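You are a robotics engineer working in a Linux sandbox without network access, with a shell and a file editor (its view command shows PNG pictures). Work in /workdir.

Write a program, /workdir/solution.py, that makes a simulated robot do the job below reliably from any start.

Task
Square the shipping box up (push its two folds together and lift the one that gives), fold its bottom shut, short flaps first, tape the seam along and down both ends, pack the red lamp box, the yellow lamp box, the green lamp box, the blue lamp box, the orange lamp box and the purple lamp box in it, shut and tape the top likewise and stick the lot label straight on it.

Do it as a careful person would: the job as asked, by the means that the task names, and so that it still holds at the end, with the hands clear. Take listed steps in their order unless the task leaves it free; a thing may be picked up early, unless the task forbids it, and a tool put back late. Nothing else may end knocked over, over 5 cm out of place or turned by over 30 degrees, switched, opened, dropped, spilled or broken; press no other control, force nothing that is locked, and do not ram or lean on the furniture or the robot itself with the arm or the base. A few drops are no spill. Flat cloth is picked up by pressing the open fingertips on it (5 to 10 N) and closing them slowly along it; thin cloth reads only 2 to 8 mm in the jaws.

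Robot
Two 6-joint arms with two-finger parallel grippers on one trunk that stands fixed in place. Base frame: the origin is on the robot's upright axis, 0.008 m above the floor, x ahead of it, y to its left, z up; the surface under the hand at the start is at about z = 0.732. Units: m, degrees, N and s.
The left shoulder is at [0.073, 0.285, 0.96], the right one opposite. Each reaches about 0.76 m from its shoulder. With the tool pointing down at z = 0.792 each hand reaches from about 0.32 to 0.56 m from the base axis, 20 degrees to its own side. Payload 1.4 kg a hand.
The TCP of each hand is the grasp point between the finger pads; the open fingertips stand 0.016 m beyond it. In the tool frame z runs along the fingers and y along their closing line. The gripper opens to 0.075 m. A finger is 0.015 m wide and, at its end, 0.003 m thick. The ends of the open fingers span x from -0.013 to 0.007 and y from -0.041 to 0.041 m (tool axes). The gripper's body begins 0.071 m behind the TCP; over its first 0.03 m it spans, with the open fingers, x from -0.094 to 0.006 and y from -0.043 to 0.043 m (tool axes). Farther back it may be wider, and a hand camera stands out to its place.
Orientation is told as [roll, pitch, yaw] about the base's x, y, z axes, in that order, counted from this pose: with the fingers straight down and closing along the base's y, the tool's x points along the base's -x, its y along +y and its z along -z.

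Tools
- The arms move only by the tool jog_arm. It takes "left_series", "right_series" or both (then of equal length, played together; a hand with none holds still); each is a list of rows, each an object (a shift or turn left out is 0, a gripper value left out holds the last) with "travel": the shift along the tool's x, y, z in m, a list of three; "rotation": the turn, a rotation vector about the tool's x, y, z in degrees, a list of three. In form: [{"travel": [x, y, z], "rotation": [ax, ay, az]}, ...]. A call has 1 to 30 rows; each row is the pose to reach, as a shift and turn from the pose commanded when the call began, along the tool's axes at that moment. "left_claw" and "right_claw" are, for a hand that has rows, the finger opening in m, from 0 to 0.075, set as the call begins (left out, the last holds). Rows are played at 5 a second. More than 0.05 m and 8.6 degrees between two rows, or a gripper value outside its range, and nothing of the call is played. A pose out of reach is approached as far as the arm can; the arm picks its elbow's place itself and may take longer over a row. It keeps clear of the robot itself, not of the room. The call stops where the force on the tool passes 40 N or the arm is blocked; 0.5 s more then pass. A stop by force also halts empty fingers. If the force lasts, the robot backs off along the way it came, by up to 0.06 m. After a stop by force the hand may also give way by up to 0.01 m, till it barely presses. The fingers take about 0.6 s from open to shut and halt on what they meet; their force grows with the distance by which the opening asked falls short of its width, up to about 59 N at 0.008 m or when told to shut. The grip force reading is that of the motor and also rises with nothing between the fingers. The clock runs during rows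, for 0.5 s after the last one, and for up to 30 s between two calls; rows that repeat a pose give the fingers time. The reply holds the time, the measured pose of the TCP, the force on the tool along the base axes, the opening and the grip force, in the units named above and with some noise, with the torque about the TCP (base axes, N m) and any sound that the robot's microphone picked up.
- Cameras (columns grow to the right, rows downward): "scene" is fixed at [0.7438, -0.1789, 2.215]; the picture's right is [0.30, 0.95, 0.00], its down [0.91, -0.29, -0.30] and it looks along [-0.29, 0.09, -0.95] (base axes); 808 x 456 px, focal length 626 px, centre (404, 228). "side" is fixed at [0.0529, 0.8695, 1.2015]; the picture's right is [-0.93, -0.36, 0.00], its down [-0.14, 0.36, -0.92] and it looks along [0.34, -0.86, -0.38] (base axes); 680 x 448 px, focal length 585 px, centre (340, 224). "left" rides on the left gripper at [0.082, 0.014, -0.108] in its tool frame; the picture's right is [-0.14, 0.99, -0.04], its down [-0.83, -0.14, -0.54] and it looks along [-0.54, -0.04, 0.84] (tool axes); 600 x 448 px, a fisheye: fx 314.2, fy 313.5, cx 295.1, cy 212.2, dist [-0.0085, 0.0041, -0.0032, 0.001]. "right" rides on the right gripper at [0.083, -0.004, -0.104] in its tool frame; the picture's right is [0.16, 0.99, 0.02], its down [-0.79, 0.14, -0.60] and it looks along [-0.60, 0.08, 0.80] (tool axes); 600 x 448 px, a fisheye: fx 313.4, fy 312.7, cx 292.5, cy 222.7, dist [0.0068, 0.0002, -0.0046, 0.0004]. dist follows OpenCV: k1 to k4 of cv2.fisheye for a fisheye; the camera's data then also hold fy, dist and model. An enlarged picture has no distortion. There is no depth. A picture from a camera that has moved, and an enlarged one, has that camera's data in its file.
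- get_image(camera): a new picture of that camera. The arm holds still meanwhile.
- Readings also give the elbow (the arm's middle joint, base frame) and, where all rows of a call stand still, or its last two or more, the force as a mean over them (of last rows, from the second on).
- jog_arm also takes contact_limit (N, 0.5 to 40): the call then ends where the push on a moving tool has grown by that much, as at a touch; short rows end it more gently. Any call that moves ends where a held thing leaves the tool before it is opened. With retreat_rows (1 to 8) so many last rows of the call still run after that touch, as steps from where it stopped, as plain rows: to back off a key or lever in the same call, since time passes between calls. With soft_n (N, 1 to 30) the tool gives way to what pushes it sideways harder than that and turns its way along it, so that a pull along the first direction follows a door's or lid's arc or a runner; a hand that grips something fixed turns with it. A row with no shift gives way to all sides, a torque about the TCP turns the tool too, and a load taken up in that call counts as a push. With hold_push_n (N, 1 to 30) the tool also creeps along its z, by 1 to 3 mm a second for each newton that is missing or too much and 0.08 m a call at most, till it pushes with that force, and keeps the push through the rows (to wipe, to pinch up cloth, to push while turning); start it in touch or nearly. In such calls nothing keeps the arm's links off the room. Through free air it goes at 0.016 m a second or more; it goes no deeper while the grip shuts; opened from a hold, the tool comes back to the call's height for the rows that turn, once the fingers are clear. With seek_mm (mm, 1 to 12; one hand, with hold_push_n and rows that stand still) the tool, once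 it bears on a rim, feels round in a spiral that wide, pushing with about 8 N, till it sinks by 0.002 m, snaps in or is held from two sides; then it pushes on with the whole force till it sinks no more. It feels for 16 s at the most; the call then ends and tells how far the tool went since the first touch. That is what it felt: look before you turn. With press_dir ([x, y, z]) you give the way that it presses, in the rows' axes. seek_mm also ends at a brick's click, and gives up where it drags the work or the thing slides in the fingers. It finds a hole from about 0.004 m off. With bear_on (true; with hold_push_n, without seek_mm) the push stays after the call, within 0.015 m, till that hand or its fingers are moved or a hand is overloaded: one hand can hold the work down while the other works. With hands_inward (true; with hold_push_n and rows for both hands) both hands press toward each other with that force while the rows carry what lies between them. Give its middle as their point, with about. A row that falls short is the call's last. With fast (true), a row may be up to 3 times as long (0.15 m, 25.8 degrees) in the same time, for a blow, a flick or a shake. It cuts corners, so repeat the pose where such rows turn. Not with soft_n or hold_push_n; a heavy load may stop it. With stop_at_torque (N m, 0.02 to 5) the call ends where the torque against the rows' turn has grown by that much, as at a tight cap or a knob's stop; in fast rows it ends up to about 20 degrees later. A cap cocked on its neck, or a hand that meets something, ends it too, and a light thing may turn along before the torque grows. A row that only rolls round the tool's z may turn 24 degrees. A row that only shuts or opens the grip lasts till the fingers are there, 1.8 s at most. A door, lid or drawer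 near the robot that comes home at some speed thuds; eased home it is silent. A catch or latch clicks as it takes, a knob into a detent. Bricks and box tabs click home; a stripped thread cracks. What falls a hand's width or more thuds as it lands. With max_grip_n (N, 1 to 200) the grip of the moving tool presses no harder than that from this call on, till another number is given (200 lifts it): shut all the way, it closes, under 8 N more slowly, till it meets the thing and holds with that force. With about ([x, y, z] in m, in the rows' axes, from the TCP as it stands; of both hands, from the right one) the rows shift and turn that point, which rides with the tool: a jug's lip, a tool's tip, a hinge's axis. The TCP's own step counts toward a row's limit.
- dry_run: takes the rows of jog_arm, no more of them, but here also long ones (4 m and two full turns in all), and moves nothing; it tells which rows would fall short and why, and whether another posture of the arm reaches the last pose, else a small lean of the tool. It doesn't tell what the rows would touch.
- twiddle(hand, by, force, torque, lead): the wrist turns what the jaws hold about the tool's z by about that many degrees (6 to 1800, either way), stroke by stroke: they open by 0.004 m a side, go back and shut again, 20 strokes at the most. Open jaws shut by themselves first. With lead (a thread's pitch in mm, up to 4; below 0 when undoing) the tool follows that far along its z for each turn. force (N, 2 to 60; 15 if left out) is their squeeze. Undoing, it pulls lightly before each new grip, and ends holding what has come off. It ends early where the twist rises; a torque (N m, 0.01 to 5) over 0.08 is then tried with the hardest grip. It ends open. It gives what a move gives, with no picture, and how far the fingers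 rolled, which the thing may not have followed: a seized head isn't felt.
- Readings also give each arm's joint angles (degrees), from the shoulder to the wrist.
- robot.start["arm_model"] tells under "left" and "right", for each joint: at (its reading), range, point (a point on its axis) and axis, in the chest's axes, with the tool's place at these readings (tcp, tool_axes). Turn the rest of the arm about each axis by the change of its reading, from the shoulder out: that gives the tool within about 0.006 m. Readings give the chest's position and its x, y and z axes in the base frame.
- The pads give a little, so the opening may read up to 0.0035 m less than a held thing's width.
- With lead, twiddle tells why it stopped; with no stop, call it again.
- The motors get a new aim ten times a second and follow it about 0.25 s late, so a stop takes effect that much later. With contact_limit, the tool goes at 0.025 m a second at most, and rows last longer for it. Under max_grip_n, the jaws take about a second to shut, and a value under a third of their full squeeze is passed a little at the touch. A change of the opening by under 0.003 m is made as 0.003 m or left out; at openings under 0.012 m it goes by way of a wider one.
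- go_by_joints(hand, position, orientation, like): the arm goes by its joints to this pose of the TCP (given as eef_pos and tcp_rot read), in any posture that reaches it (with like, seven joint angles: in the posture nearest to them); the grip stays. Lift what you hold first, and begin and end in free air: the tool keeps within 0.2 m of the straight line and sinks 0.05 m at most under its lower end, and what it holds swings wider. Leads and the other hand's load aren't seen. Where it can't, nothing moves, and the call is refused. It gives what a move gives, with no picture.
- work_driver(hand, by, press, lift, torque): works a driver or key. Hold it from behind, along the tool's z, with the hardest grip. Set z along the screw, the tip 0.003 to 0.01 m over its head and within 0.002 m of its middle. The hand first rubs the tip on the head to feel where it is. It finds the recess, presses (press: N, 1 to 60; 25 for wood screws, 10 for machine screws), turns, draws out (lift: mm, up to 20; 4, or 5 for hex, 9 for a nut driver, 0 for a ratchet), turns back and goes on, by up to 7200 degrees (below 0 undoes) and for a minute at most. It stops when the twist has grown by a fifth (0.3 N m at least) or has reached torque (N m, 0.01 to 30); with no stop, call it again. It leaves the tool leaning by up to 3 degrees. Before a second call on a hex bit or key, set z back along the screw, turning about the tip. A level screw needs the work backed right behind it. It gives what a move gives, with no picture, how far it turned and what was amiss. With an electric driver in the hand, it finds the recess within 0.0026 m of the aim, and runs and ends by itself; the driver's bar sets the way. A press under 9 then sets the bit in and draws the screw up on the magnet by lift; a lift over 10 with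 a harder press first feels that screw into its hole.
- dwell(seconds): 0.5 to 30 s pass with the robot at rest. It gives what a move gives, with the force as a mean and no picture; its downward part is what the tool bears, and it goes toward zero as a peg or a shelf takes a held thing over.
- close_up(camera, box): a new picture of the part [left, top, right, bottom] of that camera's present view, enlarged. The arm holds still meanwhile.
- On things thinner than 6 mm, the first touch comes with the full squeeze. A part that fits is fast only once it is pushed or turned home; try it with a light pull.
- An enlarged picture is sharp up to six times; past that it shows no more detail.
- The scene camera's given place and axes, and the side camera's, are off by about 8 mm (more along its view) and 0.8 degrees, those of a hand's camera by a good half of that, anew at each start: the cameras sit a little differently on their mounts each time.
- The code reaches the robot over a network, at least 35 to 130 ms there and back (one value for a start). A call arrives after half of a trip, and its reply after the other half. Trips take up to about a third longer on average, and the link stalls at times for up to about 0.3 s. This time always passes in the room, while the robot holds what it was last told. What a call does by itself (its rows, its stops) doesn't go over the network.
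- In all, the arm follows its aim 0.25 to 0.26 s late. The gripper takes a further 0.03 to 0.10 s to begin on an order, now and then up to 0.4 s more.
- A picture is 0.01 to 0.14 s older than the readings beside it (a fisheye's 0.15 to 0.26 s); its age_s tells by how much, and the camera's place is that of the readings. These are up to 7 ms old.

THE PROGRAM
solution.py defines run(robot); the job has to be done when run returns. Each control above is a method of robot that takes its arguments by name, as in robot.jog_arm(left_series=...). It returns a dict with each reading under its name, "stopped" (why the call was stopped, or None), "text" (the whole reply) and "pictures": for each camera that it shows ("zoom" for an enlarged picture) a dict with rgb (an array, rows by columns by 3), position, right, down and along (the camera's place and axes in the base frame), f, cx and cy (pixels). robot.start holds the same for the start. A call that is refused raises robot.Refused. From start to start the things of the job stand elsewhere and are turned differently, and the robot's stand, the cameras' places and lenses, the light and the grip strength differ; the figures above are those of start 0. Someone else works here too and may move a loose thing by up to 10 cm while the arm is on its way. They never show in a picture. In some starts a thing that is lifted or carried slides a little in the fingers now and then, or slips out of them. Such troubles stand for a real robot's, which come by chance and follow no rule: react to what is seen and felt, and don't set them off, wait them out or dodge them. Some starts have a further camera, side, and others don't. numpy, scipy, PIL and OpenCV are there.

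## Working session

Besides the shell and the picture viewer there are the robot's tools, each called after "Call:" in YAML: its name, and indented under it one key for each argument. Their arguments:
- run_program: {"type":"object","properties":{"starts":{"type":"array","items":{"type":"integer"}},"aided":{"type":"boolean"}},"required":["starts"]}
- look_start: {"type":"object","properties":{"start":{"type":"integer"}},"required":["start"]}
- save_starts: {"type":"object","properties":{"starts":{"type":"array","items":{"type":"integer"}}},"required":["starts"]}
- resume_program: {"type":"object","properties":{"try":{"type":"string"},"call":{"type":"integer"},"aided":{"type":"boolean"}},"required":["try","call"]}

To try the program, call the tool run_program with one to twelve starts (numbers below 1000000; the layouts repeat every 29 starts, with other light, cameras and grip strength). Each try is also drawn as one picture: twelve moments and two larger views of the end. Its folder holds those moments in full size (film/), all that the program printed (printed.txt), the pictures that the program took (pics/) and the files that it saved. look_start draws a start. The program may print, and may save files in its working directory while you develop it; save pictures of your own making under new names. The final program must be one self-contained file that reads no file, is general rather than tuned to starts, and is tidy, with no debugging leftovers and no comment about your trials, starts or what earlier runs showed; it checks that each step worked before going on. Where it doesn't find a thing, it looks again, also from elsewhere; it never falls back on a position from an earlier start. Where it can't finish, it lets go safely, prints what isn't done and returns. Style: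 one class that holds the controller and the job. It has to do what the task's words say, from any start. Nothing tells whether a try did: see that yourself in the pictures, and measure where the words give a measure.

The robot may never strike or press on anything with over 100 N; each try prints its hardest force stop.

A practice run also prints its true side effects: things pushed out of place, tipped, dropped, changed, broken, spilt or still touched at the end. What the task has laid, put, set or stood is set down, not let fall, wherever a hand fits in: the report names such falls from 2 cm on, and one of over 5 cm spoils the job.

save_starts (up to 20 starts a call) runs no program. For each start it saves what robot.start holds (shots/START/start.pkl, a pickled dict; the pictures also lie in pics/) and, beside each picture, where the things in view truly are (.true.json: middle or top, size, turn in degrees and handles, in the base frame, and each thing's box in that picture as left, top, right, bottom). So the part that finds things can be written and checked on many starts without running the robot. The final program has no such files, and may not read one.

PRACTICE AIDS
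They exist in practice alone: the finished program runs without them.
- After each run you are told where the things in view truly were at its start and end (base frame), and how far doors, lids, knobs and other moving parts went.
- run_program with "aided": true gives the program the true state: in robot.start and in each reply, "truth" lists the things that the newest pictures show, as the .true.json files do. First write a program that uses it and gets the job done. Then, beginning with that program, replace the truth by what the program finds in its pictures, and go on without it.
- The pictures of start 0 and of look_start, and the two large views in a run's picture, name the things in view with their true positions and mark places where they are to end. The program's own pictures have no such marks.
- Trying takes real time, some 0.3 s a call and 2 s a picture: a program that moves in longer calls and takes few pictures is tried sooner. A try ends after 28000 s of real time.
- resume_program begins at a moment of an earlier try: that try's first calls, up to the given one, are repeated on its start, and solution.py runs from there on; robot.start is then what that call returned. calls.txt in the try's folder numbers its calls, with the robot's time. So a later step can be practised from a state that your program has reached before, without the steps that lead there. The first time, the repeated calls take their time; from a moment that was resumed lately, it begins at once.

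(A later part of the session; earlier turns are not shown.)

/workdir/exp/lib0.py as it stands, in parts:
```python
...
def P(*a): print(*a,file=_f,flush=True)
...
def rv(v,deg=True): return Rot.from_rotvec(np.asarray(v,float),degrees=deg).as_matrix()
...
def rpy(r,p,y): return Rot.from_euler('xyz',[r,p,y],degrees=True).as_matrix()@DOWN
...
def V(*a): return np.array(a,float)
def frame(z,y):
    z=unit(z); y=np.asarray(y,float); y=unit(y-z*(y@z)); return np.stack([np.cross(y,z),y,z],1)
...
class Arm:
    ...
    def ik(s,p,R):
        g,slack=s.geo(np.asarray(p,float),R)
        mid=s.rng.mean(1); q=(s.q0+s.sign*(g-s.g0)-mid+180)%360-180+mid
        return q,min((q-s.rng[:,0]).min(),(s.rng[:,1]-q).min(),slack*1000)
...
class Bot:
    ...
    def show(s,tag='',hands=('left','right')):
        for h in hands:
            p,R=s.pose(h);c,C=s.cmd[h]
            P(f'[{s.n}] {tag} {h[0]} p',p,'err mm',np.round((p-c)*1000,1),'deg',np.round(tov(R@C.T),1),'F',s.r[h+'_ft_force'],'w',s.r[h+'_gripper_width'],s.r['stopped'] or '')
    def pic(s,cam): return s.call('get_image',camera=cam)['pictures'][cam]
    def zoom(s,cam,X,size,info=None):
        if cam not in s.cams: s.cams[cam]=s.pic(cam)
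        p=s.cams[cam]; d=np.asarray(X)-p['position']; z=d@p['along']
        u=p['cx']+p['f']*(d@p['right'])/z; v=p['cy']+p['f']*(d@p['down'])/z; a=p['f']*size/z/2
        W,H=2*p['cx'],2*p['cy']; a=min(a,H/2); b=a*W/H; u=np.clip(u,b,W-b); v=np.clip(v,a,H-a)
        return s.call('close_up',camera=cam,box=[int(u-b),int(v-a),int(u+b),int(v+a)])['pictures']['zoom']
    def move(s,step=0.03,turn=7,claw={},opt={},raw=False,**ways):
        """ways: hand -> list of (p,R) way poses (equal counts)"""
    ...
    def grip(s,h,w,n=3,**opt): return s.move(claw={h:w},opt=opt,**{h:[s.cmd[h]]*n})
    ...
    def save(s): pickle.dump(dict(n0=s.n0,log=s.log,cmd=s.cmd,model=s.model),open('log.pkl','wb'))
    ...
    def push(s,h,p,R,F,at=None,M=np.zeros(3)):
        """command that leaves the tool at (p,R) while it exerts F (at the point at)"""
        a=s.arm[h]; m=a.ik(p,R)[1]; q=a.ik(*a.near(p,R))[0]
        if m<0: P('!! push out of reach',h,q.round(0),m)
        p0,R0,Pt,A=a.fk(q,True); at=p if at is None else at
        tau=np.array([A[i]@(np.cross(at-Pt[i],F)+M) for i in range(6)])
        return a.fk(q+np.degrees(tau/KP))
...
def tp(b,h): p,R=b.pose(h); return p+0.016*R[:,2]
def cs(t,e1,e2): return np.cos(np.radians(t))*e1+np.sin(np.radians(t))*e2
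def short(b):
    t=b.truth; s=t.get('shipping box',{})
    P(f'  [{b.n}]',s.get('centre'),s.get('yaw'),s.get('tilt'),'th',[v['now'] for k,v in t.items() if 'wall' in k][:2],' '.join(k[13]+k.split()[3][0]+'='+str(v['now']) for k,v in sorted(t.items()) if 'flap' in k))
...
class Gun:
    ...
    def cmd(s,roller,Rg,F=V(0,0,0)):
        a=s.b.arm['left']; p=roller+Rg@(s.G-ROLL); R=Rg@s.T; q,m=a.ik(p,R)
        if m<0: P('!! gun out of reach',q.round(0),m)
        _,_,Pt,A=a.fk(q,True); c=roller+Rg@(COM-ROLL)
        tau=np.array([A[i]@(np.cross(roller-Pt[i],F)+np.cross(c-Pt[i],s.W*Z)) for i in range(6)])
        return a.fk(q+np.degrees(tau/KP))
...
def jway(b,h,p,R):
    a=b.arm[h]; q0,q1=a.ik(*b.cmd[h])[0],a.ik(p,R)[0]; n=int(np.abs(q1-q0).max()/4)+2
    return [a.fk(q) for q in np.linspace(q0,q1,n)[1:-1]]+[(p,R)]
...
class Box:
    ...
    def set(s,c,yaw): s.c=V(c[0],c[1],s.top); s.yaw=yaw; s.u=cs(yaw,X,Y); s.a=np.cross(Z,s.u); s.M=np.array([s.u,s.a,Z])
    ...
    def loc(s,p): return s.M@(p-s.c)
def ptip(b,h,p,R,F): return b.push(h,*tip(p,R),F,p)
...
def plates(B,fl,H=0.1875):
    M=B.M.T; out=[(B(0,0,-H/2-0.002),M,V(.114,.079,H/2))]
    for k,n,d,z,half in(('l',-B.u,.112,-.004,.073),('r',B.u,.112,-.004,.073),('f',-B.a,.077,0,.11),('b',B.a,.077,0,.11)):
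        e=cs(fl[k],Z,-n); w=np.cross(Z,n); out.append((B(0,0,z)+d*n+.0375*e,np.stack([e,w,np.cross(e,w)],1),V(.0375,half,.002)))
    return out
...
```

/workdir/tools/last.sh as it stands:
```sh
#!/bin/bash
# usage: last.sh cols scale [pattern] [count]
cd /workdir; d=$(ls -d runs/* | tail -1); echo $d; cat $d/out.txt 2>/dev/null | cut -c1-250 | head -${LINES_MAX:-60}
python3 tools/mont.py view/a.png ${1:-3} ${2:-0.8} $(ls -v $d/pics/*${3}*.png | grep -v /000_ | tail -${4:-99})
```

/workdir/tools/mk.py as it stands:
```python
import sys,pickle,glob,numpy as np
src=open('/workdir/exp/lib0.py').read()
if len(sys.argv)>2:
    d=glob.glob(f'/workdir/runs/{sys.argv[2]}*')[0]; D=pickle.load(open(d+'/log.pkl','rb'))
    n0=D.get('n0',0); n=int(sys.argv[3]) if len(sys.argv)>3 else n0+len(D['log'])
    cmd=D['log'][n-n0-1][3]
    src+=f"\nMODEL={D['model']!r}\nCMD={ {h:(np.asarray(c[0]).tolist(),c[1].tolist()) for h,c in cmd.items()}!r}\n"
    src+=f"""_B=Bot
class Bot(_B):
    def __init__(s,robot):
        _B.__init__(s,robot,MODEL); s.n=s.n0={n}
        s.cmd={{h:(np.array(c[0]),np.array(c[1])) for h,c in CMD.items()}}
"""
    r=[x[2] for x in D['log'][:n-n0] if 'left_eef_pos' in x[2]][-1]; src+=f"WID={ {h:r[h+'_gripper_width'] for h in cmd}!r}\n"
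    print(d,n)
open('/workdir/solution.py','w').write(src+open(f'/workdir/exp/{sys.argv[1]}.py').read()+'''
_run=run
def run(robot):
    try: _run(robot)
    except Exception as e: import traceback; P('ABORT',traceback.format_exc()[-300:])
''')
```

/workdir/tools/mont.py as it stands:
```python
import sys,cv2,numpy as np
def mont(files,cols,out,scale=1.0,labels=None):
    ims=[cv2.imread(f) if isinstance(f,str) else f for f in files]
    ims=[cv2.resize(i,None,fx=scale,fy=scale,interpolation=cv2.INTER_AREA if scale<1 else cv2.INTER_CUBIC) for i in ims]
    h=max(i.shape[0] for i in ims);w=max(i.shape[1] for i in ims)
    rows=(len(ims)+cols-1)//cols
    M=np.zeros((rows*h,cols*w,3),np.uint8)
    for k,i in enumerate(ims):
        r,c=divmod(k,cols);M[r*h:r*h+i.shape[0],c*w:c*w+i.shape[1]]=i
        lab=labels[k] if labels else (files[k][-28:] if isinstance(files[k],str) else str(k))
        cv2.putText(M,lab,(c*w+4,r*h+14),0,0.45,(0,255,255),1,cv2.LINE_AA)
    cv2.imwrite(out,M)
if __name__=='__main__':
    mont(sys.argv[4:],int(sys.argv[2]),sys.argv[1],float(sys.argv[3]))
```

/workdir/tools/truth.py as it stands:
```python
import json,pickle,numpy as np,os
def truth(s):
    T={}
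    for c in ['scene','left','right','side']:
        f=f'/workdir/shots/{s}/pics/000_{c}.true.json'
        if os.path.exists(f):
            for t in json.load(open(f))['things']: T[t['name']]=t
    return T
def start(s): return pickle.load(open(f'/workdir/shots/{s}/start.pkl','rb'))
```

```bash
cd /workdir && cat > exp/e45.py <<'E'
def run(robot):
    b=Bot(robot); T=0.733
    def look(): b.zoom('side',V(0.44,0.05,0.87),0.45); short(b); b.save(); P(tp(b,'left'),tp(b,'right'),b.r['left_ft_force'],b.r['right_ft_force'])
    def hold(x,y,yaw,lift,ph,F,out=0,dl=25,k=33,off=0.0):
        u=cs(yaw,X,Y); a=np.cross(Z,u); c=V(x,y,T+0.128+lift)-off*cs(ph,a,-Z); d=cs(ph+dl,a,-Z); o={}
        for h,sg in(('left',1),('right',-1)):
            R=frame(cs(k,sg*u,d),np.cross(u,d))
            if R[:,0]@(sg*u)<0: R=R@rv(Z*180)
            p=c-sg*(0.114+out)*u; o[h]=b.push(h,p-R@V(0.005,0,0.016),R,sg*F*u,p)
        return o
    def play(W,**k): b.move(left=[w['left'] for w in W],right=[w['right'] for w in W],**k)
    o=hold(0.412,0.065,-70,0.06,0,0,0.06,55)
    b.move(left=jway(b,'left',*o['left']),claw={'left':0.06}); p,R=b.cmd['right']; b.move(right=(p+0.15*cs(-70,X,Y)+0.03*Z,R)); b.move(right=jway(b,'right',*o['right']),claw={'right':0.06})
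    play([hold(0.412,0.065,-70,0,0,0,0.03,55),hold(0.412,0.065,-70,0,0,0,0,55),hold(0.412,0.065,-70,0,0,9,0,55)],step=0.012); look()
    play([hold(0.46,0.03,-90,0.002,0,9,0,55),hold(0.46,0.03,-90,0,0,0,0,55),hold(0.46,0.03,-90,0,0,0,0.015,55),hold(0.46,0.03,-90,0,0,0,0.015,off=0.02)],step=0.012,turn=5); look()
    H=lambda *a:hold(*a,off=0.02)
    play([H(0.46,0.03,-90,0,0,0),H(0.46,0.03,-90,0,0,12),H(0.46,0.03,-90,0.03,0,12)],step=0.012); look()
    play([H(0.45,0.04,-90,0.04,25,12),H(0.44,0.05,-90,0.035,50,12)],step=0.012,turn=5); look()
    play([H(0.43,0.06,-90,0.005,75,12),H(0.43,0.06,-90,-0.025,90,12)],step=0.012,turn=5); look()
    play([H(0.43,0.06,-90,-0.053,90,12),H(0.43,0.06,-90,-0.05,90,0),H(0.43,0.06,-90,-0.05,90,0,0.02),H(0.43,0.06,-90,0.05,70,0,0.03)],step=0.012,turn=5); look()
E
python3 tools/mk.py e45 067 174 && python3 tools/dry.py 3 | head -30
```

```text
/workdir/runs/067_start3 174
1 arms 184 lamps 216 margin 21 60 box 999 999 [-23.  -1. 154.  -4.  31.  85.] [ 53.  13. 104.   7. 118.  18.]
2 arms 209 lamps 170 margin 21 61 box 999 999 [-23.  -1. 154.  -4.  31.  85.] [ 31.  -1. 114.   7. 100.   6.]
3 arms 292 lamps 56 margin 21 25 box 999 999 [-23.  -1. 154.  -4.  31.  85.] [ 3. 45. 84. 45. 27. 57.]
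4 arms 191 lamps 47 margin 13 24 box 999 999 [ -6.  21. 160. -51.  38. 105.] [13. 46. 98. 16. 26. 73.]
6 arms 185 lamps 22 margin 15 20 box 999 999 [ -7.  40. 136. -56.  27.  84.] [  4.  41. 137. -66.  36.  93.]
8 arms 179 lamps 24 margin 23 20 box 999 999 [ -1.  33. 138. -52.  25.  86.] [ 10.  34. 138. -61.  35.  94.]
10 arms 179 lamps 59 margin 23 13 box 999 999 [ -4.  29. 112.  37.  28.  77.] [ 12.  25. 119.   7.  32. 105.]
12 arms 177 lamps 65 margin 11 9 box 999 999 [-5. 54. 85. 77. 33. 78.] [ 13.  48.  94.  47.  26. 107.]
14 arms 177 lamps 15 margin 12 11 box 999 999 [-13.  38.  93.  73.  36.  68.] [  6.  29. 105.  42.  33. 100.]
```

Call:
resume_program:
  try: "067_start3"
  call: 174
  aided: true

```text
start 3: the program ran to its end; ended at 314 s after 16 calls; force stops 0; side effects: none; picture: runs/068_start3/film.png
truly, at the start (base frame, m): shipping box middle [0.472, 0.069, 0.735], turned -88.0 degrees; red lamp box middle [0.316, -0.224, 0.777], turned 42.0 degrees; shipping box inside top [0.423, 0.068, 0.811], turned -88.0 degrees; yellow lamp box middle [0.383, -0.257, 0.777], turned -160.0 degrees; green lamp box middle [0.384, -0.418, 0.777], turned -133.0 degrees; blue lamp box middle [0.371, -0.509, 0.777], turned 38.0 degrees; orange lamp box middle [0.493, -0.281, 0.777], turned 177.0 degrees; purple lamp box middle [0.378, -0.332, 0.777], turned -2.0 degrees; lot label middle [0.499, 0.501, 0.808], turned -67.0 degrees; shipping box front bottom flap middle [0.379, 0.066, 0.735], turned to 0.0 degrees (shut 90.0, open 0.0); shipping box back bottom flap middle [0.383, -0.083, 0.744], turned to 0.0 degrees (shut 90.0, open 0.0); shipping box left bottom flap middle [0.382, 0.102, 0.741], turned to 0.0 degrees (shut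 90.0, open 0.0); shipping box back wall middle [0.477, -0.081, 0.744], turned to 178.0 degrees (shut 90.0, open 0.0); shipping box left wall middle [0.471, 0.104, 0.741], turned to 2.0 degrees (shut 90.0, open 0.0); shipping box back top flap middle [0.57, -0.078, 0.744], turned to 0.0 degrees (shut 90.0, open 0.0); shipping box left top flap middle [0.561, 0.107, 0.741], turned to 0.0 degrees (shut 90.0, open 0.0)
truly, at the end (base frame, m): shipping box middle [0.396, 0.057, 0.864], turned -86.0 degrees; red lamp box middle [0.316, -0.224, 0.777], turned 42.0 degrees; shipping box inside top [0.473, 0.063, 0.914], turned -86.0 degrees; yellow lamp box middle [0.383, -0.257, 0.777], turned -160.0 degrees; green lamp box middle [0.384, -0.418, 0.777], turned -133.0 degrees; blue lamp box middle [0.371, -0.509, 0.777], turned 38.0 degrees; orange lamp box middle [0.493, -0.281, 0.777], turned 177.0 degrees; purple lamp box middle [0.378, -0.332, 0.777], turned -2.0 degrees; lot label middle [0.499, 0.501, 0.808], turned -67.0 degrees; shipping box left wall middle [0.465, 0.172, 0.864], turned to 87.6 degrees (shut 90.0, open 0.0); shipping box right wall middle [0.482, -0.051, 0.864], turned to 87.6 degrees (shut 90.0, open 0.0); shipping box left bottom flap middle [0.466, 0.134, 0.916], turned to 90.0 degrees (shut 90.0, open 0.0); shipping box right bottom flap middle [0.48, -0.013, 0.916], turned to 90.0 degrees (shut 90.0, open 0.0); shipping box front bottom flap middle [0.434, 0.06, 0.92], turned to 90.3 degrees (shut 90.0, open 0.0); shipping box left top flap middle [0.465, 0.172, 0.774], turned to 0.2 degrees (shut 90.0, open 0.0); shipping box right top flap middle [0.482, -0.051, 0.774], turned to 0.0 degrees (shut 90.0, open 0.0)
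truly, parts that move: shipping box front bottom flap turns from 90 (shut) to 0 (open) degrees: 0 at the start, 0 to 90.3 on the way, 90.3 at the end; shipping box back bottom flap turns from 90 (shut) to 0 (open) degrees: 0 at the start, 0 to 90.3 on the way, 90.2 at the end; shipping box left bottom flap turns from 90 (shut) to 0 (open) degrees: 0 at the start, 0 to 90 on the way, 90 at the end; shipping box back wall turns from 90 (shut) to 0 (open) degrees: 178 at the start, 92.4 to 178 on the way, 92.4 at the end; shipping box left wall turns from 90 (shut) to 0 (open) degrees: 2 at the start, 2 to 87.6 on the way, 87.6 at the end; shipping box back top flap turns from 90 (shut) to 0 (open) degrees: 0 at the start, 0 to 0 on the way, 0 at the end; shipping box left top flap turns from 90 (shut) to 0 (open) degrees: 0 at the start, 0 to 0.2 on the way, 0.2 at the end; shipping box right bottom flap turns from 90 (shut) to 0 (open) degrees: 90 at the start, 90 to 90 on the way, 90 at the end
```

```bash
cd /workdir && tools/last.sh 3 0.8 zoom 6
```

```text
runs/068_start3
  [180] [0.343, 0.043, 0.864] -66.0 90 th [87.6, 87.6] bb=90.3 fb=90.3 lb=90.0 lt=0.2 rb=90.0
[0.3727 0.171  0.8632] [ 0.4438 -0.0352  0.8575] [-1.3, 4.4, -2.1] [6.9, -4.2, -1.7]
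  [182] [0.383, 0.028, 0.864] -85.0 90 th [87.6, 87.6] bb=90.3 fb=90.3 lb=90.0 lt=0.2 rb=90.0
[0.4454 0.1635 0.8605] [ 0.4463 -0.1042  0.8595] [2.8, -0.7, -2.1] [0.0, -0.3, 3.0]
  [184] [0.381, 0.025, 0.891] -83.0 91 th [87.6, 87.6] bb=90.3 fb=90.3 lb=90.0 lt=0.2 rb=90.0
[0.4323 0.1387 0.891 ] [ 0.4419 -0.0825  0.8834] [0.2, 8.4, -2.5] [1.3, -8.0, -3.3]
  [186] [0.382, 0.046, 0.864] -84.0 90 th [87.6, 87.6] bb=90.2 fb=90.3 lb=90.0 lt=0.2 rb=90.0
[0.4208 0.1569 0.912 ] [ 0.4268 -0.0623  0.9116] [-2.9, 6.6, -1.0] [2.0, -9.1, 0.1]
  [188] [0.397, 0.057, 0.865] -85.0 90 th [87.6, 87.6] bb=90.2 fb=90.3 lb=90.0 lt=0.2 rb=90.0
[0.4288 0.1698 0.8586] [ 0.4308 -0.0518  0.8623] [-2.6, 6.4, 0.6] [-4.5, -6.2, 1.4]
  [190] [0.396, 0.057, 0.864] -86.0 90 th [87.6, 87.6] bb=90.2 fb=90.3 lb=90.0 lt=0.2 rb=90.0
[0.4238 0.208  0.9223] [ 0.4234 -0.087   0.9216] [-1.7, -1.0, 0.3] [0.7, 0.1, -1.0]
```

View /workdir/view/a.png

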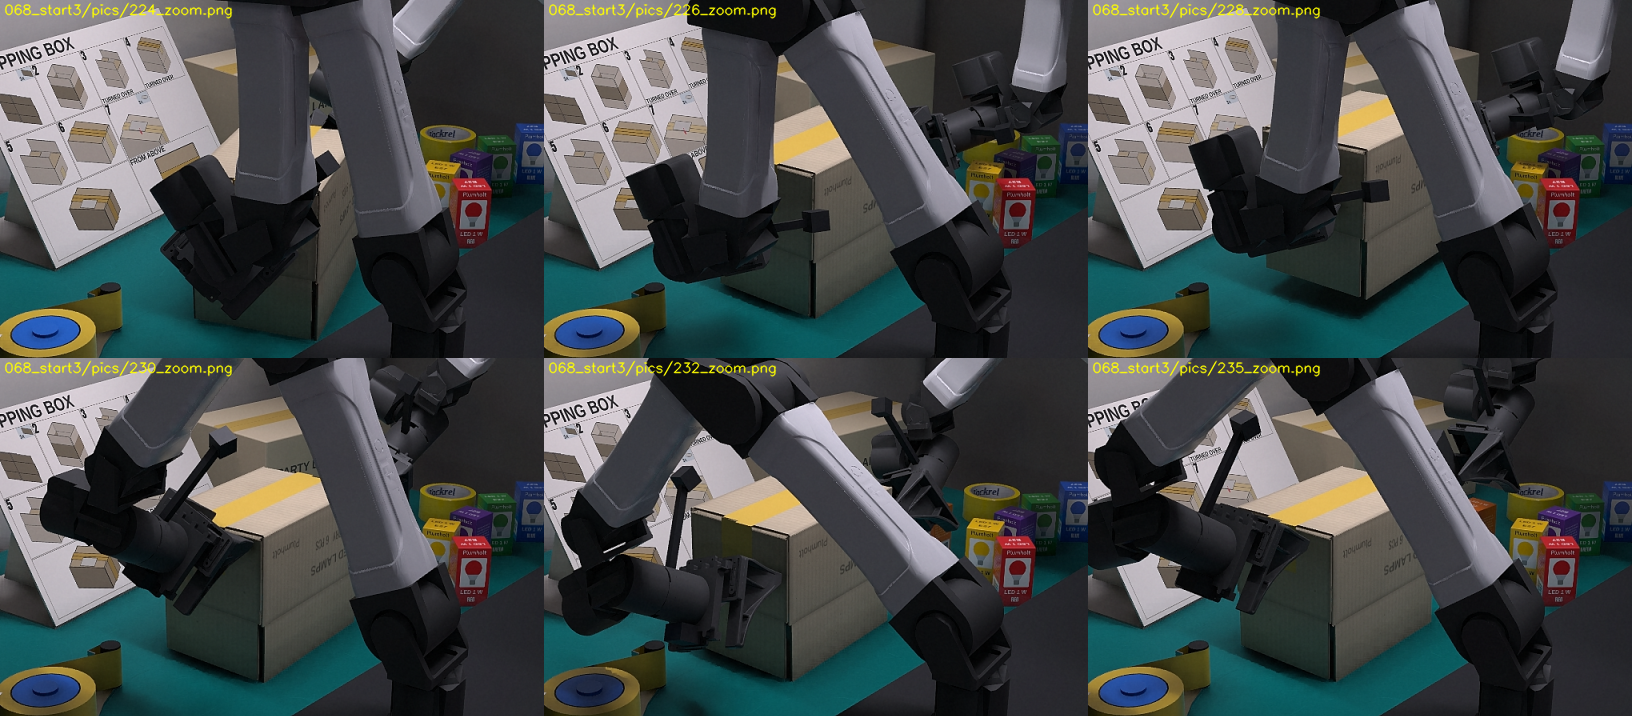

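```bash
cd /workdir; cat > exp/e46.py <<'E'
def run(robot):
    b=Bot(robot); T=0.733
    def look(): b.zoom('side',V(0.44,0.05,0.87),0.45); short(b); b.save(); P(tp(b,'left'),tp(b,'right'),b.r['left_ft_force'],b.r['right_ft_force'],b.r.get('heard'))
    def hold(x,y,yaw,z,F,out=0,dl=75,k=45):
        u=cs(yaw,X,Y); a=np.cross(Z,u); c=V(x,y,T+z); d=cs(dl,a,-Z); o={}
        for h,sg in(('left',1),('right',-1)):
            zz=cs(k,sg*u,d); R=frame(zz,-u)@rv(Z*25*-sg)
            p=c-sg*(0.117+out)*u; o[h]=ptip(b,h,p,R,sg*F*u)
        return o
    def play(W,**k): b.move(left=[w['left'] for w in W],right=[w['right'] for w in W],**k)
    x,y,w=0.473-0.03,0.06,-86
    play([hold(x,y,w,0.19,0,0.03),hold(x,y,w,0.093,0,0.03)],claw={'left':0,'right':0})
    play([hold(x,y,w,0.093,0),hold(x,y,w,0.093,12)],step=0.012); look()
    play([hold(x+0.015,y,w,0.12,12)],step=0.006); look()
    play([hold(x+0.03,y,w,0.14,12)],step=0.006); look()
    play([hold(x+0.03,y,w,0.165,12)],step=0.006); look()
    play([hold(0.38,y,w,0.165,12)],step=0.01); look()
    play([hold(0.42,y,w,0.135,12)],step=0.006); look()
    play([hold(0.455,y,w,0.115,12),hold(0.465,y,w,0.093,12)],step=0.006); look()
E
python3 tools/mk.py e46 068 && python3 tools/dry.py 3 | head -30
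```

```text
/workdir/runs/068_start3 190
1 arms 289 lamps 65 margin 17 24 box 999 999 [ -8.  33. 110.  25.  44.  20.] [ 10.  39. 100.  20.  47.  33.]
2 arms 156 lamps 74 margin 35 39 box 999 999 [  0.  32. 112.  20.  37.  28.] [ 17.  39. 100.  14.  41.  40.]
4 arms 153 lamps 123 margin 35 39 box 999 999 [  0.  31. 106.  26.  37.  29.] [17. 39. 93. 22. 41. 39.]
6 arms 149 lamps 142 margin 35 39 box 999 999 [ 1. 32. 99. 32. 37. 29.] [17. 40. 86. 28. 41. 39.]
8 arms 149 lamps 159 margin 35 39 box 999 999 [ 1. 30. 97. 37. 37. 29.] [17. 38. 84. 33. 41. 39.]
10 arms 151 lamps 145 margin 35 39 box 999 999 [ -1.  12. 122.  30.  37.  28.] [ 19.  19. 113.  19.  42.  43.]
12 arms 161 lamps 138 margin 35 39 box 999 999 [ -0.  23. 115.  26.  37.  28.] [ 18.  30. 104.  18.  41.  41.]
14 arms 151 lamps 122 margin 35 39 box 999 999 [  1.  36. 105.  22.  37.  29.] [17. 43. 92. 18. 41. 39.]
```

Call:
resume_program:
  try: "068_start3"
  call: 190
  aided: true

```text
start 3: the program ran to its end; ended at 334 s after 16 calls; force stops 0; side effects: small carton right is still touched; small carton left is still touched; picture: runs/069_start3/film.png
truly, at the start (base frame, m): shipping box middle [0.472, 0.069, 0.735], turned -88.0 degrees; red lamp box middle [0.316, -0.224, 0.777], turned 42.0 degrees; shipping box inside top [0.423, 0.068, 0.811], turned -88.0 degrees; yellow lamp box middle [0.383, -0.257, 0.777], turned -160.0 degrees; green lamp box middle [0.384, -0.418, 0.777], turned -133.0 degrees; blue lamp box middle [0.371, -0.509, 0.777], turned 38.0 degrees; orange lamp box middle [0.493, -0.281, 0.777], turned 177.0 degrees; purple lamp box middle [0.378, -0.332, 0.777], turned -2.0 degrees; lot label middle [0.499, 0.501, 0.808], turned -67.0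 degrees; shipping box front bottom flap middle [0.379, 0.066, 0.735], turned to 0.0 degrees (shut 90.0, open 0.0); shipping box back bottom flap middle [0.383, -0.083, 0.744], turned to 0.0 degrees (shut 90.0, open 0.0); shipping box left bottom flap middle [0.382, 0.102, 0.741], turned to 0.0 degrees (shut 90.0, open 0.0); shipping box back wall middle [0.477, -0.081, 0.744], turned to 178.0 degrees (shut 90.0, open 0.0); shipping box left wall middle [0.471, 0.104, 0.741], turned to 2.0 degrees (shut 90.0, open 0.0); shipping box back top flap middle [0.57, -0.078, 0.744], turned to 0.0 degrees (shut 90.0, open 0.0); shipping box left top flap middle [0.561, 0.107, 0.741], turned to 0.0 degrees (shut 90.0, open 0.0)
truly, at the end (base frame, m): shipping box middle [0.509, 0.069, 0.797], turned -84.0 degrees; red lamp box middle [0.316, -0.224, 0.777], turned 42.0 degrees; shipping box inside top [0.432, 0.064, 0.748], turned -84.0 degrees; yellow lamp box middle [0.383, -0.257, 0.777], turned -160.0 degrees; green lamp box middle [0.384, -0.418, 0.777], turned -133.0 degrees; blue lamp box middle [0.371, -0.509, 0.777], turned 38.0 degrees; orange lamp box middle [0.493, -0.281, 0.777], turned 177.0 degrees; purple lamp box middle [0.378, -0.332, 0.777], turned -2.0 degrees; lot label middle [0.499, 0.501, 0.808], turned -67.0 degrees; shipping box right top flap middle [0.446, -0.059, 0.88], turned to 0.0 degrees (shut 90.0, open 0.0); shipping box left top flap middle [0.422, 0.163, 0.894], turned to 0.2 degrees (shut 90.0, open 0.0); shipping box left wall middle [0.421, 0.169, 0.805], turned to 87.6 degrees (shut 90.0, open 0.0); shipping box right wall middle [0.445, -0.053, 0.79], turned to 87.6 degrees (shut 90.0, open 0.0); shipping box left bottom flap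 middle [0.426, 0.134, 0.75], turned to 89.9 degrees (shut 90.0, open 0.0); shipping box right bottom flap middle [0.439, -0.012, 0.741], turned to 89.9 degrees (shut 90.0, open 0.0); shipping box front top flap middle [0.51, 0.063, 0.891], turned to 0.1 degrees (shut 90.0, open 0.0)
truly, parts that move: shipping box front bottom flap turns from 90 (shut) to 0 (open) degrees: 0 at the start, 0 to 90.3 on the way, 90.2 at the end; shipping box back bottom flap turns from 90 (shut) to 0 (open) degrees: 0 at the start, 0 to 90.3 on the way, 90.2 at the end; shipping box left bottom flap turns from 90 (shut) to 0 (open) degrees: 0 at the start, 0 to 90 on the way, 89.9 at the end; shipping box back wall turns from 90 (shut) to 0 (open) degrees: 178 at the start, 92.4 to 178 on the way, 92.4 at the end; shipping box left wall turns from 90 (shut) to 0 (open) degrees: 2 at the start, 2 to 87.6 on the way, 87.6 at the end; shipping box back top flap turns from 90 (shut) to 0 (open) degrees: 0 at the start, 0 to 0 on the way, 0 at the end; shipping box left top flap turns from 90 (shut) to 0 (open) degrees: 0 at the start, 0 to 0.2 on the way, 0.2 at the end; shipping box right bottom flap turns from 90 (shut) to 0 (open) degrees: 90 at the start, 89.9 to 90 on the way, 89.9 at the end
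```

```bash
cd /workdir && tools/last.sh 4 0.65 zoom 7
```

```text
runs/069_start3
  [194] [0.379, 0.056, 0.865] -85.0 90 th [87.6, 87.6] fb=90.3 ft=0.1 lb=89.9 lt=0.2 rb=90.0
[0.431  0.1698 0.8295] [ 0.4473 -0.048   0.831 ] [1.3, 10.9, -0.4] [-0.8, -9.8, 0.1] None
  [196] [0.402, 0.056, 0.899] -84.0 104 th [87.6, 87.6] fb=90.3 ft=0.1 lb=89.9 lt=0.2 rb=89.9
[0.445  0.1696 0.8538] [ 0.4619 -0.0477  0.8529] [2.9, 10.1, -1.8] [0.6, -10.0, -0.9] None
  [198] [0.522, 0.068, 0.861] -84.0 105 th [87.6, 87.6] fb=90.3 ft=0.1 lb=89.9 lt=0.2 rb=89.9 rt=0.0
[0.4605 0.169  0.8754] [ 0.4775 -0.0481  0.8758] [-5.4, 7.4, -0.8] [-3.2, -9.5, -1.4] None
  [200] [0.527, 0.065, 0.915] -84.0 138 th [87.6, 87.6] ft=0.1 lb=89.9 lt=0.2 rb=89.9 rt=0.0
[0.4604 0.1682 0.9003] [ 0.4752 -0.0485  0.8908] [-1.6, 9.8, -1.3] [3.4, -9.2, -2.9] None
  [202] [0.438, 0.068, 0.902] -83.0 123 th [87.6, 87.6] ft=0.1 lb=89.9 lt=0.2 rb=89.9 rt=0.0
[0.3672 0.1682 0.9032] [ 0.3874 -0.0505  0.8981] [1.9, 8.6, -0.2] [3.3, -7.9, -1.8] None
  [204] [0.476, 0.068, 0.873] -84.0 122 th [87.6, 87.6] fb=90.2 ft=0.1 lb=89.9 lt=0.2 rb=89.9 rt=0.0
[0.4069 0.1691 0.8753] [ 0.423  -0.0492  0.8682] [-2.6, 8.2, -0.2] [-4.8, -8.9, -1.0] None
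  [206] [0.509, 0.069, 0.797] -84.0 90 th [87.6, 87.6] fb=90.2 ft=0.1 lb=89.9 lt=0.2 rb=89.9 rt=0.0
[0.4509 0.1683 0.8341] [ 0.4702 -0.0483  0.8318] [-1.7, 8.9, 0.0] [-1.7, -9.6, 0.0] None
```

View /workdir/view/a.png

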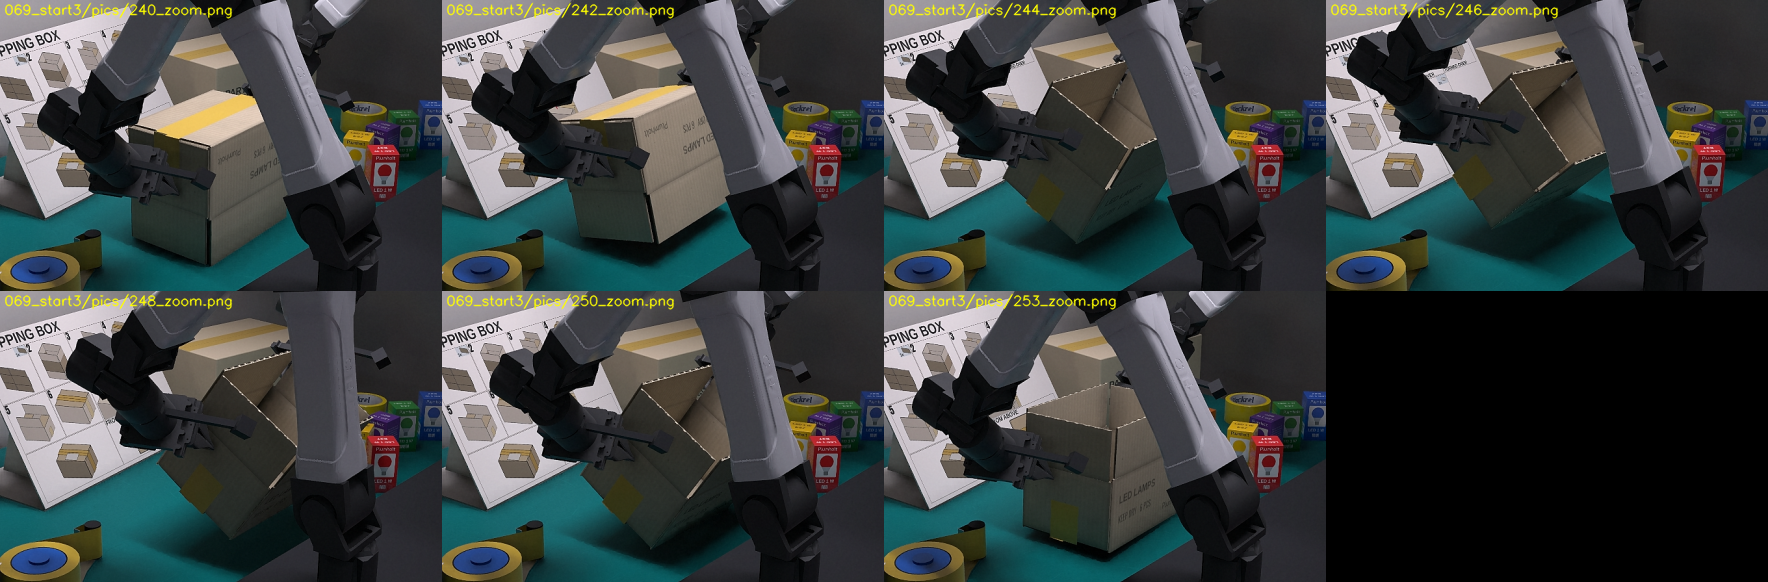

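```bash
cd /workdir
cat > /tmp/scan8.py <<'E'
import sys; sys.path[:0]=['/workdir/tools','/workdir/exp']
from lib0 import *; import truth as T
S=T.start(3); a=Arm(S['arm_model']['right']); print(a.w,a.l1,a.l2,a.l3,a.rng)
for j6 in(0,90,110):
  print('J6',j6)
  for z in(0.82,0.87,0.92,0.97,1.03):
    o=[]
    for r in(.40,.44,.46,.48,.50,.52,.55,.60,.65):
        ok=[l for l in range(-10,70) if a.ik(V(0.06+r,-0.3,z),rv(Y*-l)@rpy(0,0,j6))[1]>5]
        o.append('%3d'%(ok[0] if ok else 99))
    print(z,*o)
for s in range(29):
    t=T.truth(s); L=[V(*v['centre']) for k,v in t.items() if 'lamp' in k]
    print(s,np.sort([np.hypot(p[0]-.06,p[1]+.3) for p in L]).round(2),'min d %.3f'%min(np.linalg.norm(p-q) for i,p in enumerate(L) for q in L[:i]),'ymax %.2f'%max(p[1] for p in L))
E
python3 /tmp/scan8.py; cat tools/ortho.py
```

```text
[-0.044   0.0001 -0.1663] 0.2639859451538904 0.2522454756767841 0.07391149783896053 [[-148.  173.]
 [ -88.  118.]
 [   2.  175.]
 [ -88.   88.]
 [   2.  178.]
 [-118.  118.]]
J6 0
0.82 -10  -8  -4   1   6  11  18  29  41
0.87 -10  -3   0   4   9  14  21  32  44
0.92  -4   2   5   9  14  18  25  36  47
0.97   4   9  12  15  19  23  30  40  51
1.03  13  18  20  23  27  31  37  47  57
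J6 90
0.82 -10 -10 -10  -7  -4   1   8  19  32
0.87 -10  -9  -6  -3   0   4  11  22  34
0.92  -8  -3  -1   2   5   8  15  26  37
0.97  -1   3   5   8  11  13  20  30  42
1.03   9  12  14  16  18  21  27  37  48
J6 110
0.82 -10 -10 -10 -10  -7  -3   4  16  28
0.87 -10 -10  -8  -5  -2   1   7  18  30
0.92  -9  -5  -3   0   2   5  11  22  34
0.97  -2   2   4   6   8  11  16  27  38
1.03   7  10  12  14  16  18  23  34  44
0 [0.24 0.31 0.4  0.41 0.41 0.51] min d 0.089 ymax -0.27
1 [0.36 0.41 0.46 0.49 0.55 0.63] min d 0.081 ymax -0.30
2 [0.31 0.4  0.41 0.44 0.52 0.52] min d 0.083 ymax -0.19
3 [0.27 0.32 0.33 0.34 0.37 0.43] min d 0.075 ymax -0.22
4 [0.37 0.4  0.46 0.5  0.56 0.57] min d 0.073 ymax -0.18
5 [0.34 0.37 0.43 0.43 0.47 0.52] min d 0.082 ymax -0.33
6 [0.36 0.44 0.46 0.49 0.57 0.6 ] min d 0.074 ymax -0.29
7 [0.36 0.42 0.43 0.45 0.52 0.53] min d 0.085 ymax -0.20
8 [0.26 0.33 0.36 0.4  0.47 0.51] min d 0.075 ymax -0.24
9 [0.32 0.33 0.33 0.43 0.45 0.51] min d 0.072 ymax -0.20
10 [0.3  0.32 0.38 0.38 0.39 0.51] min d 0.074 ymax -0.21
11 [0.4  0.42 0.47 0.49 0.58 0.58] min d 0.084 ymax -0.15
12 [0.27 0.31 0.36 0.37 0.47 0.47] min d 0.089 ymax -0.21
13 [0.38 0.39 0.39 0.4  0.51 0.56] min d 0.084 ymax -0.15
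14 [0.28 0.34 0.39 0.43 0.52 0.54] min d 0.076 ymax -0.31
15 [0.33 0.38 0.39 0.47 0.47 0.49] min d 0.091 ymax -0.31
16 [0.33 0.36 0.4  0.45 0.53 0.53] min d 0.081 ymax -0.13
17 [0.34 0.34 0.42 0.44 0.47 0.54] min d 0.089 ymax -0.19
18 [0.27 0.3  0.3  0.34 0.4  0.44] min d 0.068 ymax -0.17
19 [0.27 0.29 0.38 0.39 0.42 0.56] min d 0.073 ymax -0.30
20 [0.3  0.32 0.33 0.39 0.47 0.54] min d 0.075 ymax -0.12
21 [0.25 0.27 0.35 0.37 0.42 0.5 ] min d 0.073 ymax -0.14
22 [0.37 0.4  0.47 0.55 0.58 0.59] min d 0.074 ymax -0.12
23 [0.36 0.4  0.42 0.5  0.56 0.69] min d 0.091 ymax -0.12
24 [0.27 0.29 0.34 0.38 0.39 0.47] min d 0.091 ymax -0.18
25 [0.31 0.32 0.41 0.41 0.47 0.55] min d 0.085 ymax -0.20
26 [0.28 0.3  0.32 0.33 0.44 0.5 ] min d 0.083 ymax -0.14
27 [0.25 0.26 0.35 0.35 0.4  0.42] min d 0.108 ymax -0.16
28 [0.28 0.3  0.33 0.36 0.43 0.47] min d 0.082 ymax -0.18
import sys,pickle,cv2,numpy as np
sys.path.insert(0,'/workdir/exp'); sys.path.insert(0,'/workdir/tools')
from lib0 import *
from truth import truth,start
ims=[]
S=220
for s in range(29):
    st=start(s); t=truth(s); z=0.74; p=st['pictures']['scene']
    xs=0.85-np.arange(int(0.75*S))/S; ys=0.72-np.arange(int(1.44*S))/S
    G=np.stack(np.broadcast_arrays(xs[:,None],ys[None,:],z),-1); uv=project(p,G).astype(np.float32)
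    im=cv2.remap(p['rgb'][...,::-1],uv[...,0],uv[...,1],cv2.INTER_AREA); im=np.clip(im*1.3,0,255).astype(np.uint8)
    px=lambda q:(int((0.72-q[1])*S),int((0.85-q[0])*S))
    B=Box(None,0);B.set((0.41,0.05),-58)
    cv2.polylines(im,[np.array([px(B(a*.114,b*.079,0)) for a,b in((1,1),(1,-1),(-1,-1),(-1,1))])],True,(0,0,255))
    cv2.putText(im,str(s),(2,14),0,0.5,(0,255,255)); ims.append(im)
ims.append(ims[0]*0)
cv2.imwrite('/workdir/view/a.png',np.vstack([np.hstack(ims[i:i+5]) for i in range(0,30,5)]))
```

```bash
cd /workdir && cat > exp/e47.py <<'E'
def run(robot):
    b=Bot(robot); T=0.733; fake=robot.__class__.__name__=='Fake'
    B=Box(b,T+0.115); B.set((0.42,0.02),-52); fl=dict(l=0,r=0,f=0,b=0)
    global EXTRA; EXTRA=lambda pose:([],plates(B,fl)[1:])
    def hold(x,y,yaw,z,F,out=0,dl=75,k=50):
        u=cs(yaw,X,Y); c=V(x,y,T+z)+0.03*np.cross(Z,u); w=cs((yaw-90)/2,X,Y); d=cs(dl,np.cross(Z,w),-Z); o={}
        for h,sg in(('left',1),('right',-1)):
            R=frame(cs(k,sg*w,d),-w)@rv(Z*25*-sg)
            p=c-sg*(0.117+out)*u; o[h]=ptip(b,h,p,R,sg*F*u)
        return o
    def play(W,**k): b.move(left=[w['left'] for w in W],right=[w['right'] for w in W],**k)
    play([hold(0.42,0.02,-52,0.09,10),hold(0.42,0.02,-52,0.085,5),hold(0.42,0.02,-52,0.085,0,0.015),hold(0.42,0.02,-52,0.22,0,0.04)],step=0.012,turn=5)
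    b.move(left=jway(b,'left',V(0.25,0.45,1.05),rpy(0,-10,30)),claw={'left':0}); b.move(right=jway(b,'right',V(0.25,-0.35,1.0),rpy(0,0,0)),claw={'right':0.075})
    def look():
        b.zoom('scene',V(0.42,-0.2,0.8),0.5); t=b.truth['shipping box inside']
        if not fake: B.set(t['top'],(t['yaw']+145)%180-145)
        P(b.n,B.c,B.yaw,[(k[:3],B.loc(V(*v['centre'])).round(3).tolist(),round(v['yaw']-B.yaw)%90,v['tilt']) for k,v in b.truth.items() if 'lamp' in k and v['centre'][1]>-0.15]); b.save()
    look(); L={k.split()[0]:v for k,v in b.truth.items() if 'lamp' in k}
    L0=dict(red=(.316,-.224,42),yellow=(.383,-.257,-160),green=(.384,-.418,-133),blue=(.371,-.509,38),orange=(.493,-.281,177),purple=(.378,-.332,-2))
    a=b.arm['right']
    for (k,(x,y,w)),(su,row) in zip(L0.items(),[(-1,1),(0,1),(1,1),(-1,0),(0,0),(1,0)]):
        sg=-1 if su<0 else 1; az=np.degrees(np.arctan2(y+.3,x-.06)); w=(w-(az+sg*60)+45)%90-45+az+sg*60
        p=V(x,y,T+0.088-0.006); R=rpy(0,0,w)
        b.move(right=jway(b,'right',p+0.07*Z,R),claw={'right':0.068}); b.move(right=(p,R),step=0.015); b.grip('right',0,max_grip_n=12); P(k,b.r['right_gripper_width'],b.r['right_grasp_force'])
        def at(u,aa,z,lean): Q=rv(B.u*lean); return B(u,aa,-0.115+0.008+z)+Q@(0.082*Z),Q@rpy(0,0,B.yaw+90+sg*90)
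        u=su*0.068; a0=0.025 if row else -0.018
        b.move(right=(p+0.12*Z,R)); b.move(right=jway(b,'right',*at(0.17,-0.05,0.21,12))+[at(u,a0+0.01,0.21,20)])
        b.move(right=[at(u,a0+0.005,0.15,13),at(u,a0,0.10,8 if row else 4)]+([at(u,0.035,0.03,8),at(u,0.046,0.004,8)] if row else [at(u,a0,0.03,0),at(u,a0,0.001,0)]),step=0.015); b.show('set',['right'])
        if su==0: b.pic('right')
        b.grip('right',0.056); P(b.r.get('heard'))
        b.move(right=[at(u,0.043 if row else a0,0.035,8*row),at(u,a0,0.10,8),at(u,a0,0.14,13),at(0.17,-0.05,0.14,5)]); 
        if su>=0: look()
    b.move(right=jway(b,'right',V(0.25,-0.35,1.0),rpy(0,0,0))); look()
E
python3 tools/mk.py e47 069 && python3 tools/dry.py 3 | cut -c1-60 | head -70; cat /tmp/dry/out.txt | grep '!!' | head
```

```text
/workdir/runs/069_start3 206
1 arms 141 lamps 105 margin 30 2 box -4 -11 [  3. -11. 130. 
2 arms 321 lamps 180 margin 5 2 box 98 95 [-38.  -4.  91.  8
3 arms 507 lamps 147 margin 5 4 box 286 71 [-38.  -4.  91.  
5 arms 439 lamps 50 margin 5 9 box 286 101 [-38.  -4.  91.  
6 arms 439 lamps 10 margin 5 37 box 286 98 [-38.  -4.  91.  
7 arms 441 lamps -22 margin 5 48 box 286 112 [-38.  -4.  91.
8 arms 438 lamps 8 margin 5 23 box 286 112 [-38.  -4.  91.  
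9 arms 230 lamps 106 margin 5 2 box 286 121 [-38.  -4.  91. 
10 arms 232 lamps 201 margin 5 14 box 286 9 [-38.  -4.  91. 
11 arms 242 lamps 201 margin 5 22 box 286 -0 [-38.  -4.  91.
12 arms 233 lamps 150 margin 5 6 box 286 1 [-38.  -4.  91.  
13 arms 459 lamps 72 margin 5 7 box 286 32 [-38.  -4.  91.  
14 arms 492 lamps 50 margin 5 23 box 286 47 [-38.  -4.  91. 
15 arms 491 lamps 7 margin 5 23 box 286 42 [-38.  -4.  91.  
16 arms 491 lamps -22 margin 5 23 box 286 55 [-38.  -4.  91.
17 arms 492 lamps 8 margin 5 22 box 286 55 [-38.  -4.  91.  
18 arms 307 lamps 108 margin 5 8 box 286 98 [-38.  -4.  91. 
19 arms 307 lamps 202 margin 5 13 box 286 9 [-38.  -4.  91. 
21 arms 317 lamps 202 margin 5 30 box 286 -0 [-38.  -4.  91.
22 arms 305 lamps 150 margin 5 12 box 286 1 [-38.  -4.  91. 
24 arms 468 lamps 50 margin 5 13 box 286 63 [-38.  -4.  91. 
25 arms 527 lamps 10 margin 5 33 box 286 198 [-38.  -4.  91.
26 arms 527 lamps -22 margin 5 44 box 286 209 [-38.  -4.  91
27 arms 527 lamps 8 margin 5 19 box 286 209 [-38.  -4.  91. 
28 arms 374 lamps 102 margin 5 8 box 286 124 [-38.  -4.  91.
29 arms 375 lamps 185 margin 5 15 box 286 9 [-38.  -4.  91. 
30 arms 383 lamps 185 margin 5 29 box 286 -0 [-38.  -4.  91.
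31 arms 373 lamps 150 margin 5 12 box 286 1 [-38.  -4.  91. 
33 arms 469 lamps 50 margin 5 13 box 286 64 [-38.  -4.  91. 
34 arms 534 lamps 10 margin 5 26 box 286 322 [-38.  -4.  91.
35 arms 534 lamps -22 margin 5 37 box 286 322 [-38.  -4.  91
36 arms 534 lamps 8 margin 5 13 box 286 324 [-38.  -4.  91. 
37 arms 249 lamps 105 margin 5 2 box 286 121 [-38.  -4.  91.
38 arms 223 lamps 214 margin 5 20 box 286 121 [-38.  -4.  91
39 arms 224 lamps 190 margin 5 15 box 286 14 [-38.  -4.  91.
40 arms 231 lamps 177 margin 5 21 box 286 7 [-38.  -4.  91. 
41 arms 224 lamps 150 margin 5 6 box 286 6 [-38.  -4.  91.  
42 arms 462 lamps 62 margin 5 7 box 286 50 [-38.  -4.  91.  
43 arms 508 lamps 50 margin 5 18 box 286 70 [-38.  -4.  91. 
44 arms 510 lamps 10 margin 5 23 box 286 70 [-38.  -4.  91. 
45 arms 511 lamps -22 margin 5 33 box 286 77 [-38.  -4.  91.
46 arms 510 lamps 8 margin 5 9 box 286 77 [-38.  -4.  91.  8
47 arms 303 lamps 111 margin 5 8 box 286 110 [-38.  -4.  91.
48 arms 304 lamps 193 margin 5 15 box 286 8 [-38.  -4.  91. 
50 arms 310 lamps 184 margin 5 26 box 286 7 [-38.  -4.  91. 
51 arms 302 lamps 150 margin 5 12 box 286 6 [-38.  -4.  91. 
53 arms 469 lamps 50 margin 5 14 box 286 64 [-38.  -4.  91. 
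54 arms 514 lamps 10 margin 5 32 box 286 123 [-38.  -4.  91.
55 arms 517 lamps -22 margin 5 32 box 286 124 [-38.  -4.  91
56 arms 512 lamps 8 margin 5 22 box 286 124 [-38.  -4.  91. 
57 arms 371 lamps 108 margin 5 8 box 286 120 [-38.  -4.  91.
58 arms 371 lamps 165 margin 5 16 box 286 14 [-38.  -4.  91.
59 arms 377 lamps 158 margin 5 27 box 286 7 [-38.  -4.  91. 
60 arms 370 lamps 150 margin 5 12 box 286 6 [-38.  -4.  91. 
62 arms 468 lamps 141 margin 5 8 box 286 66 [-38.  -4.  91. 
!! push out of reach right [ 9. 63. 24. 78. 48. 19.] -28.755712634542128
```

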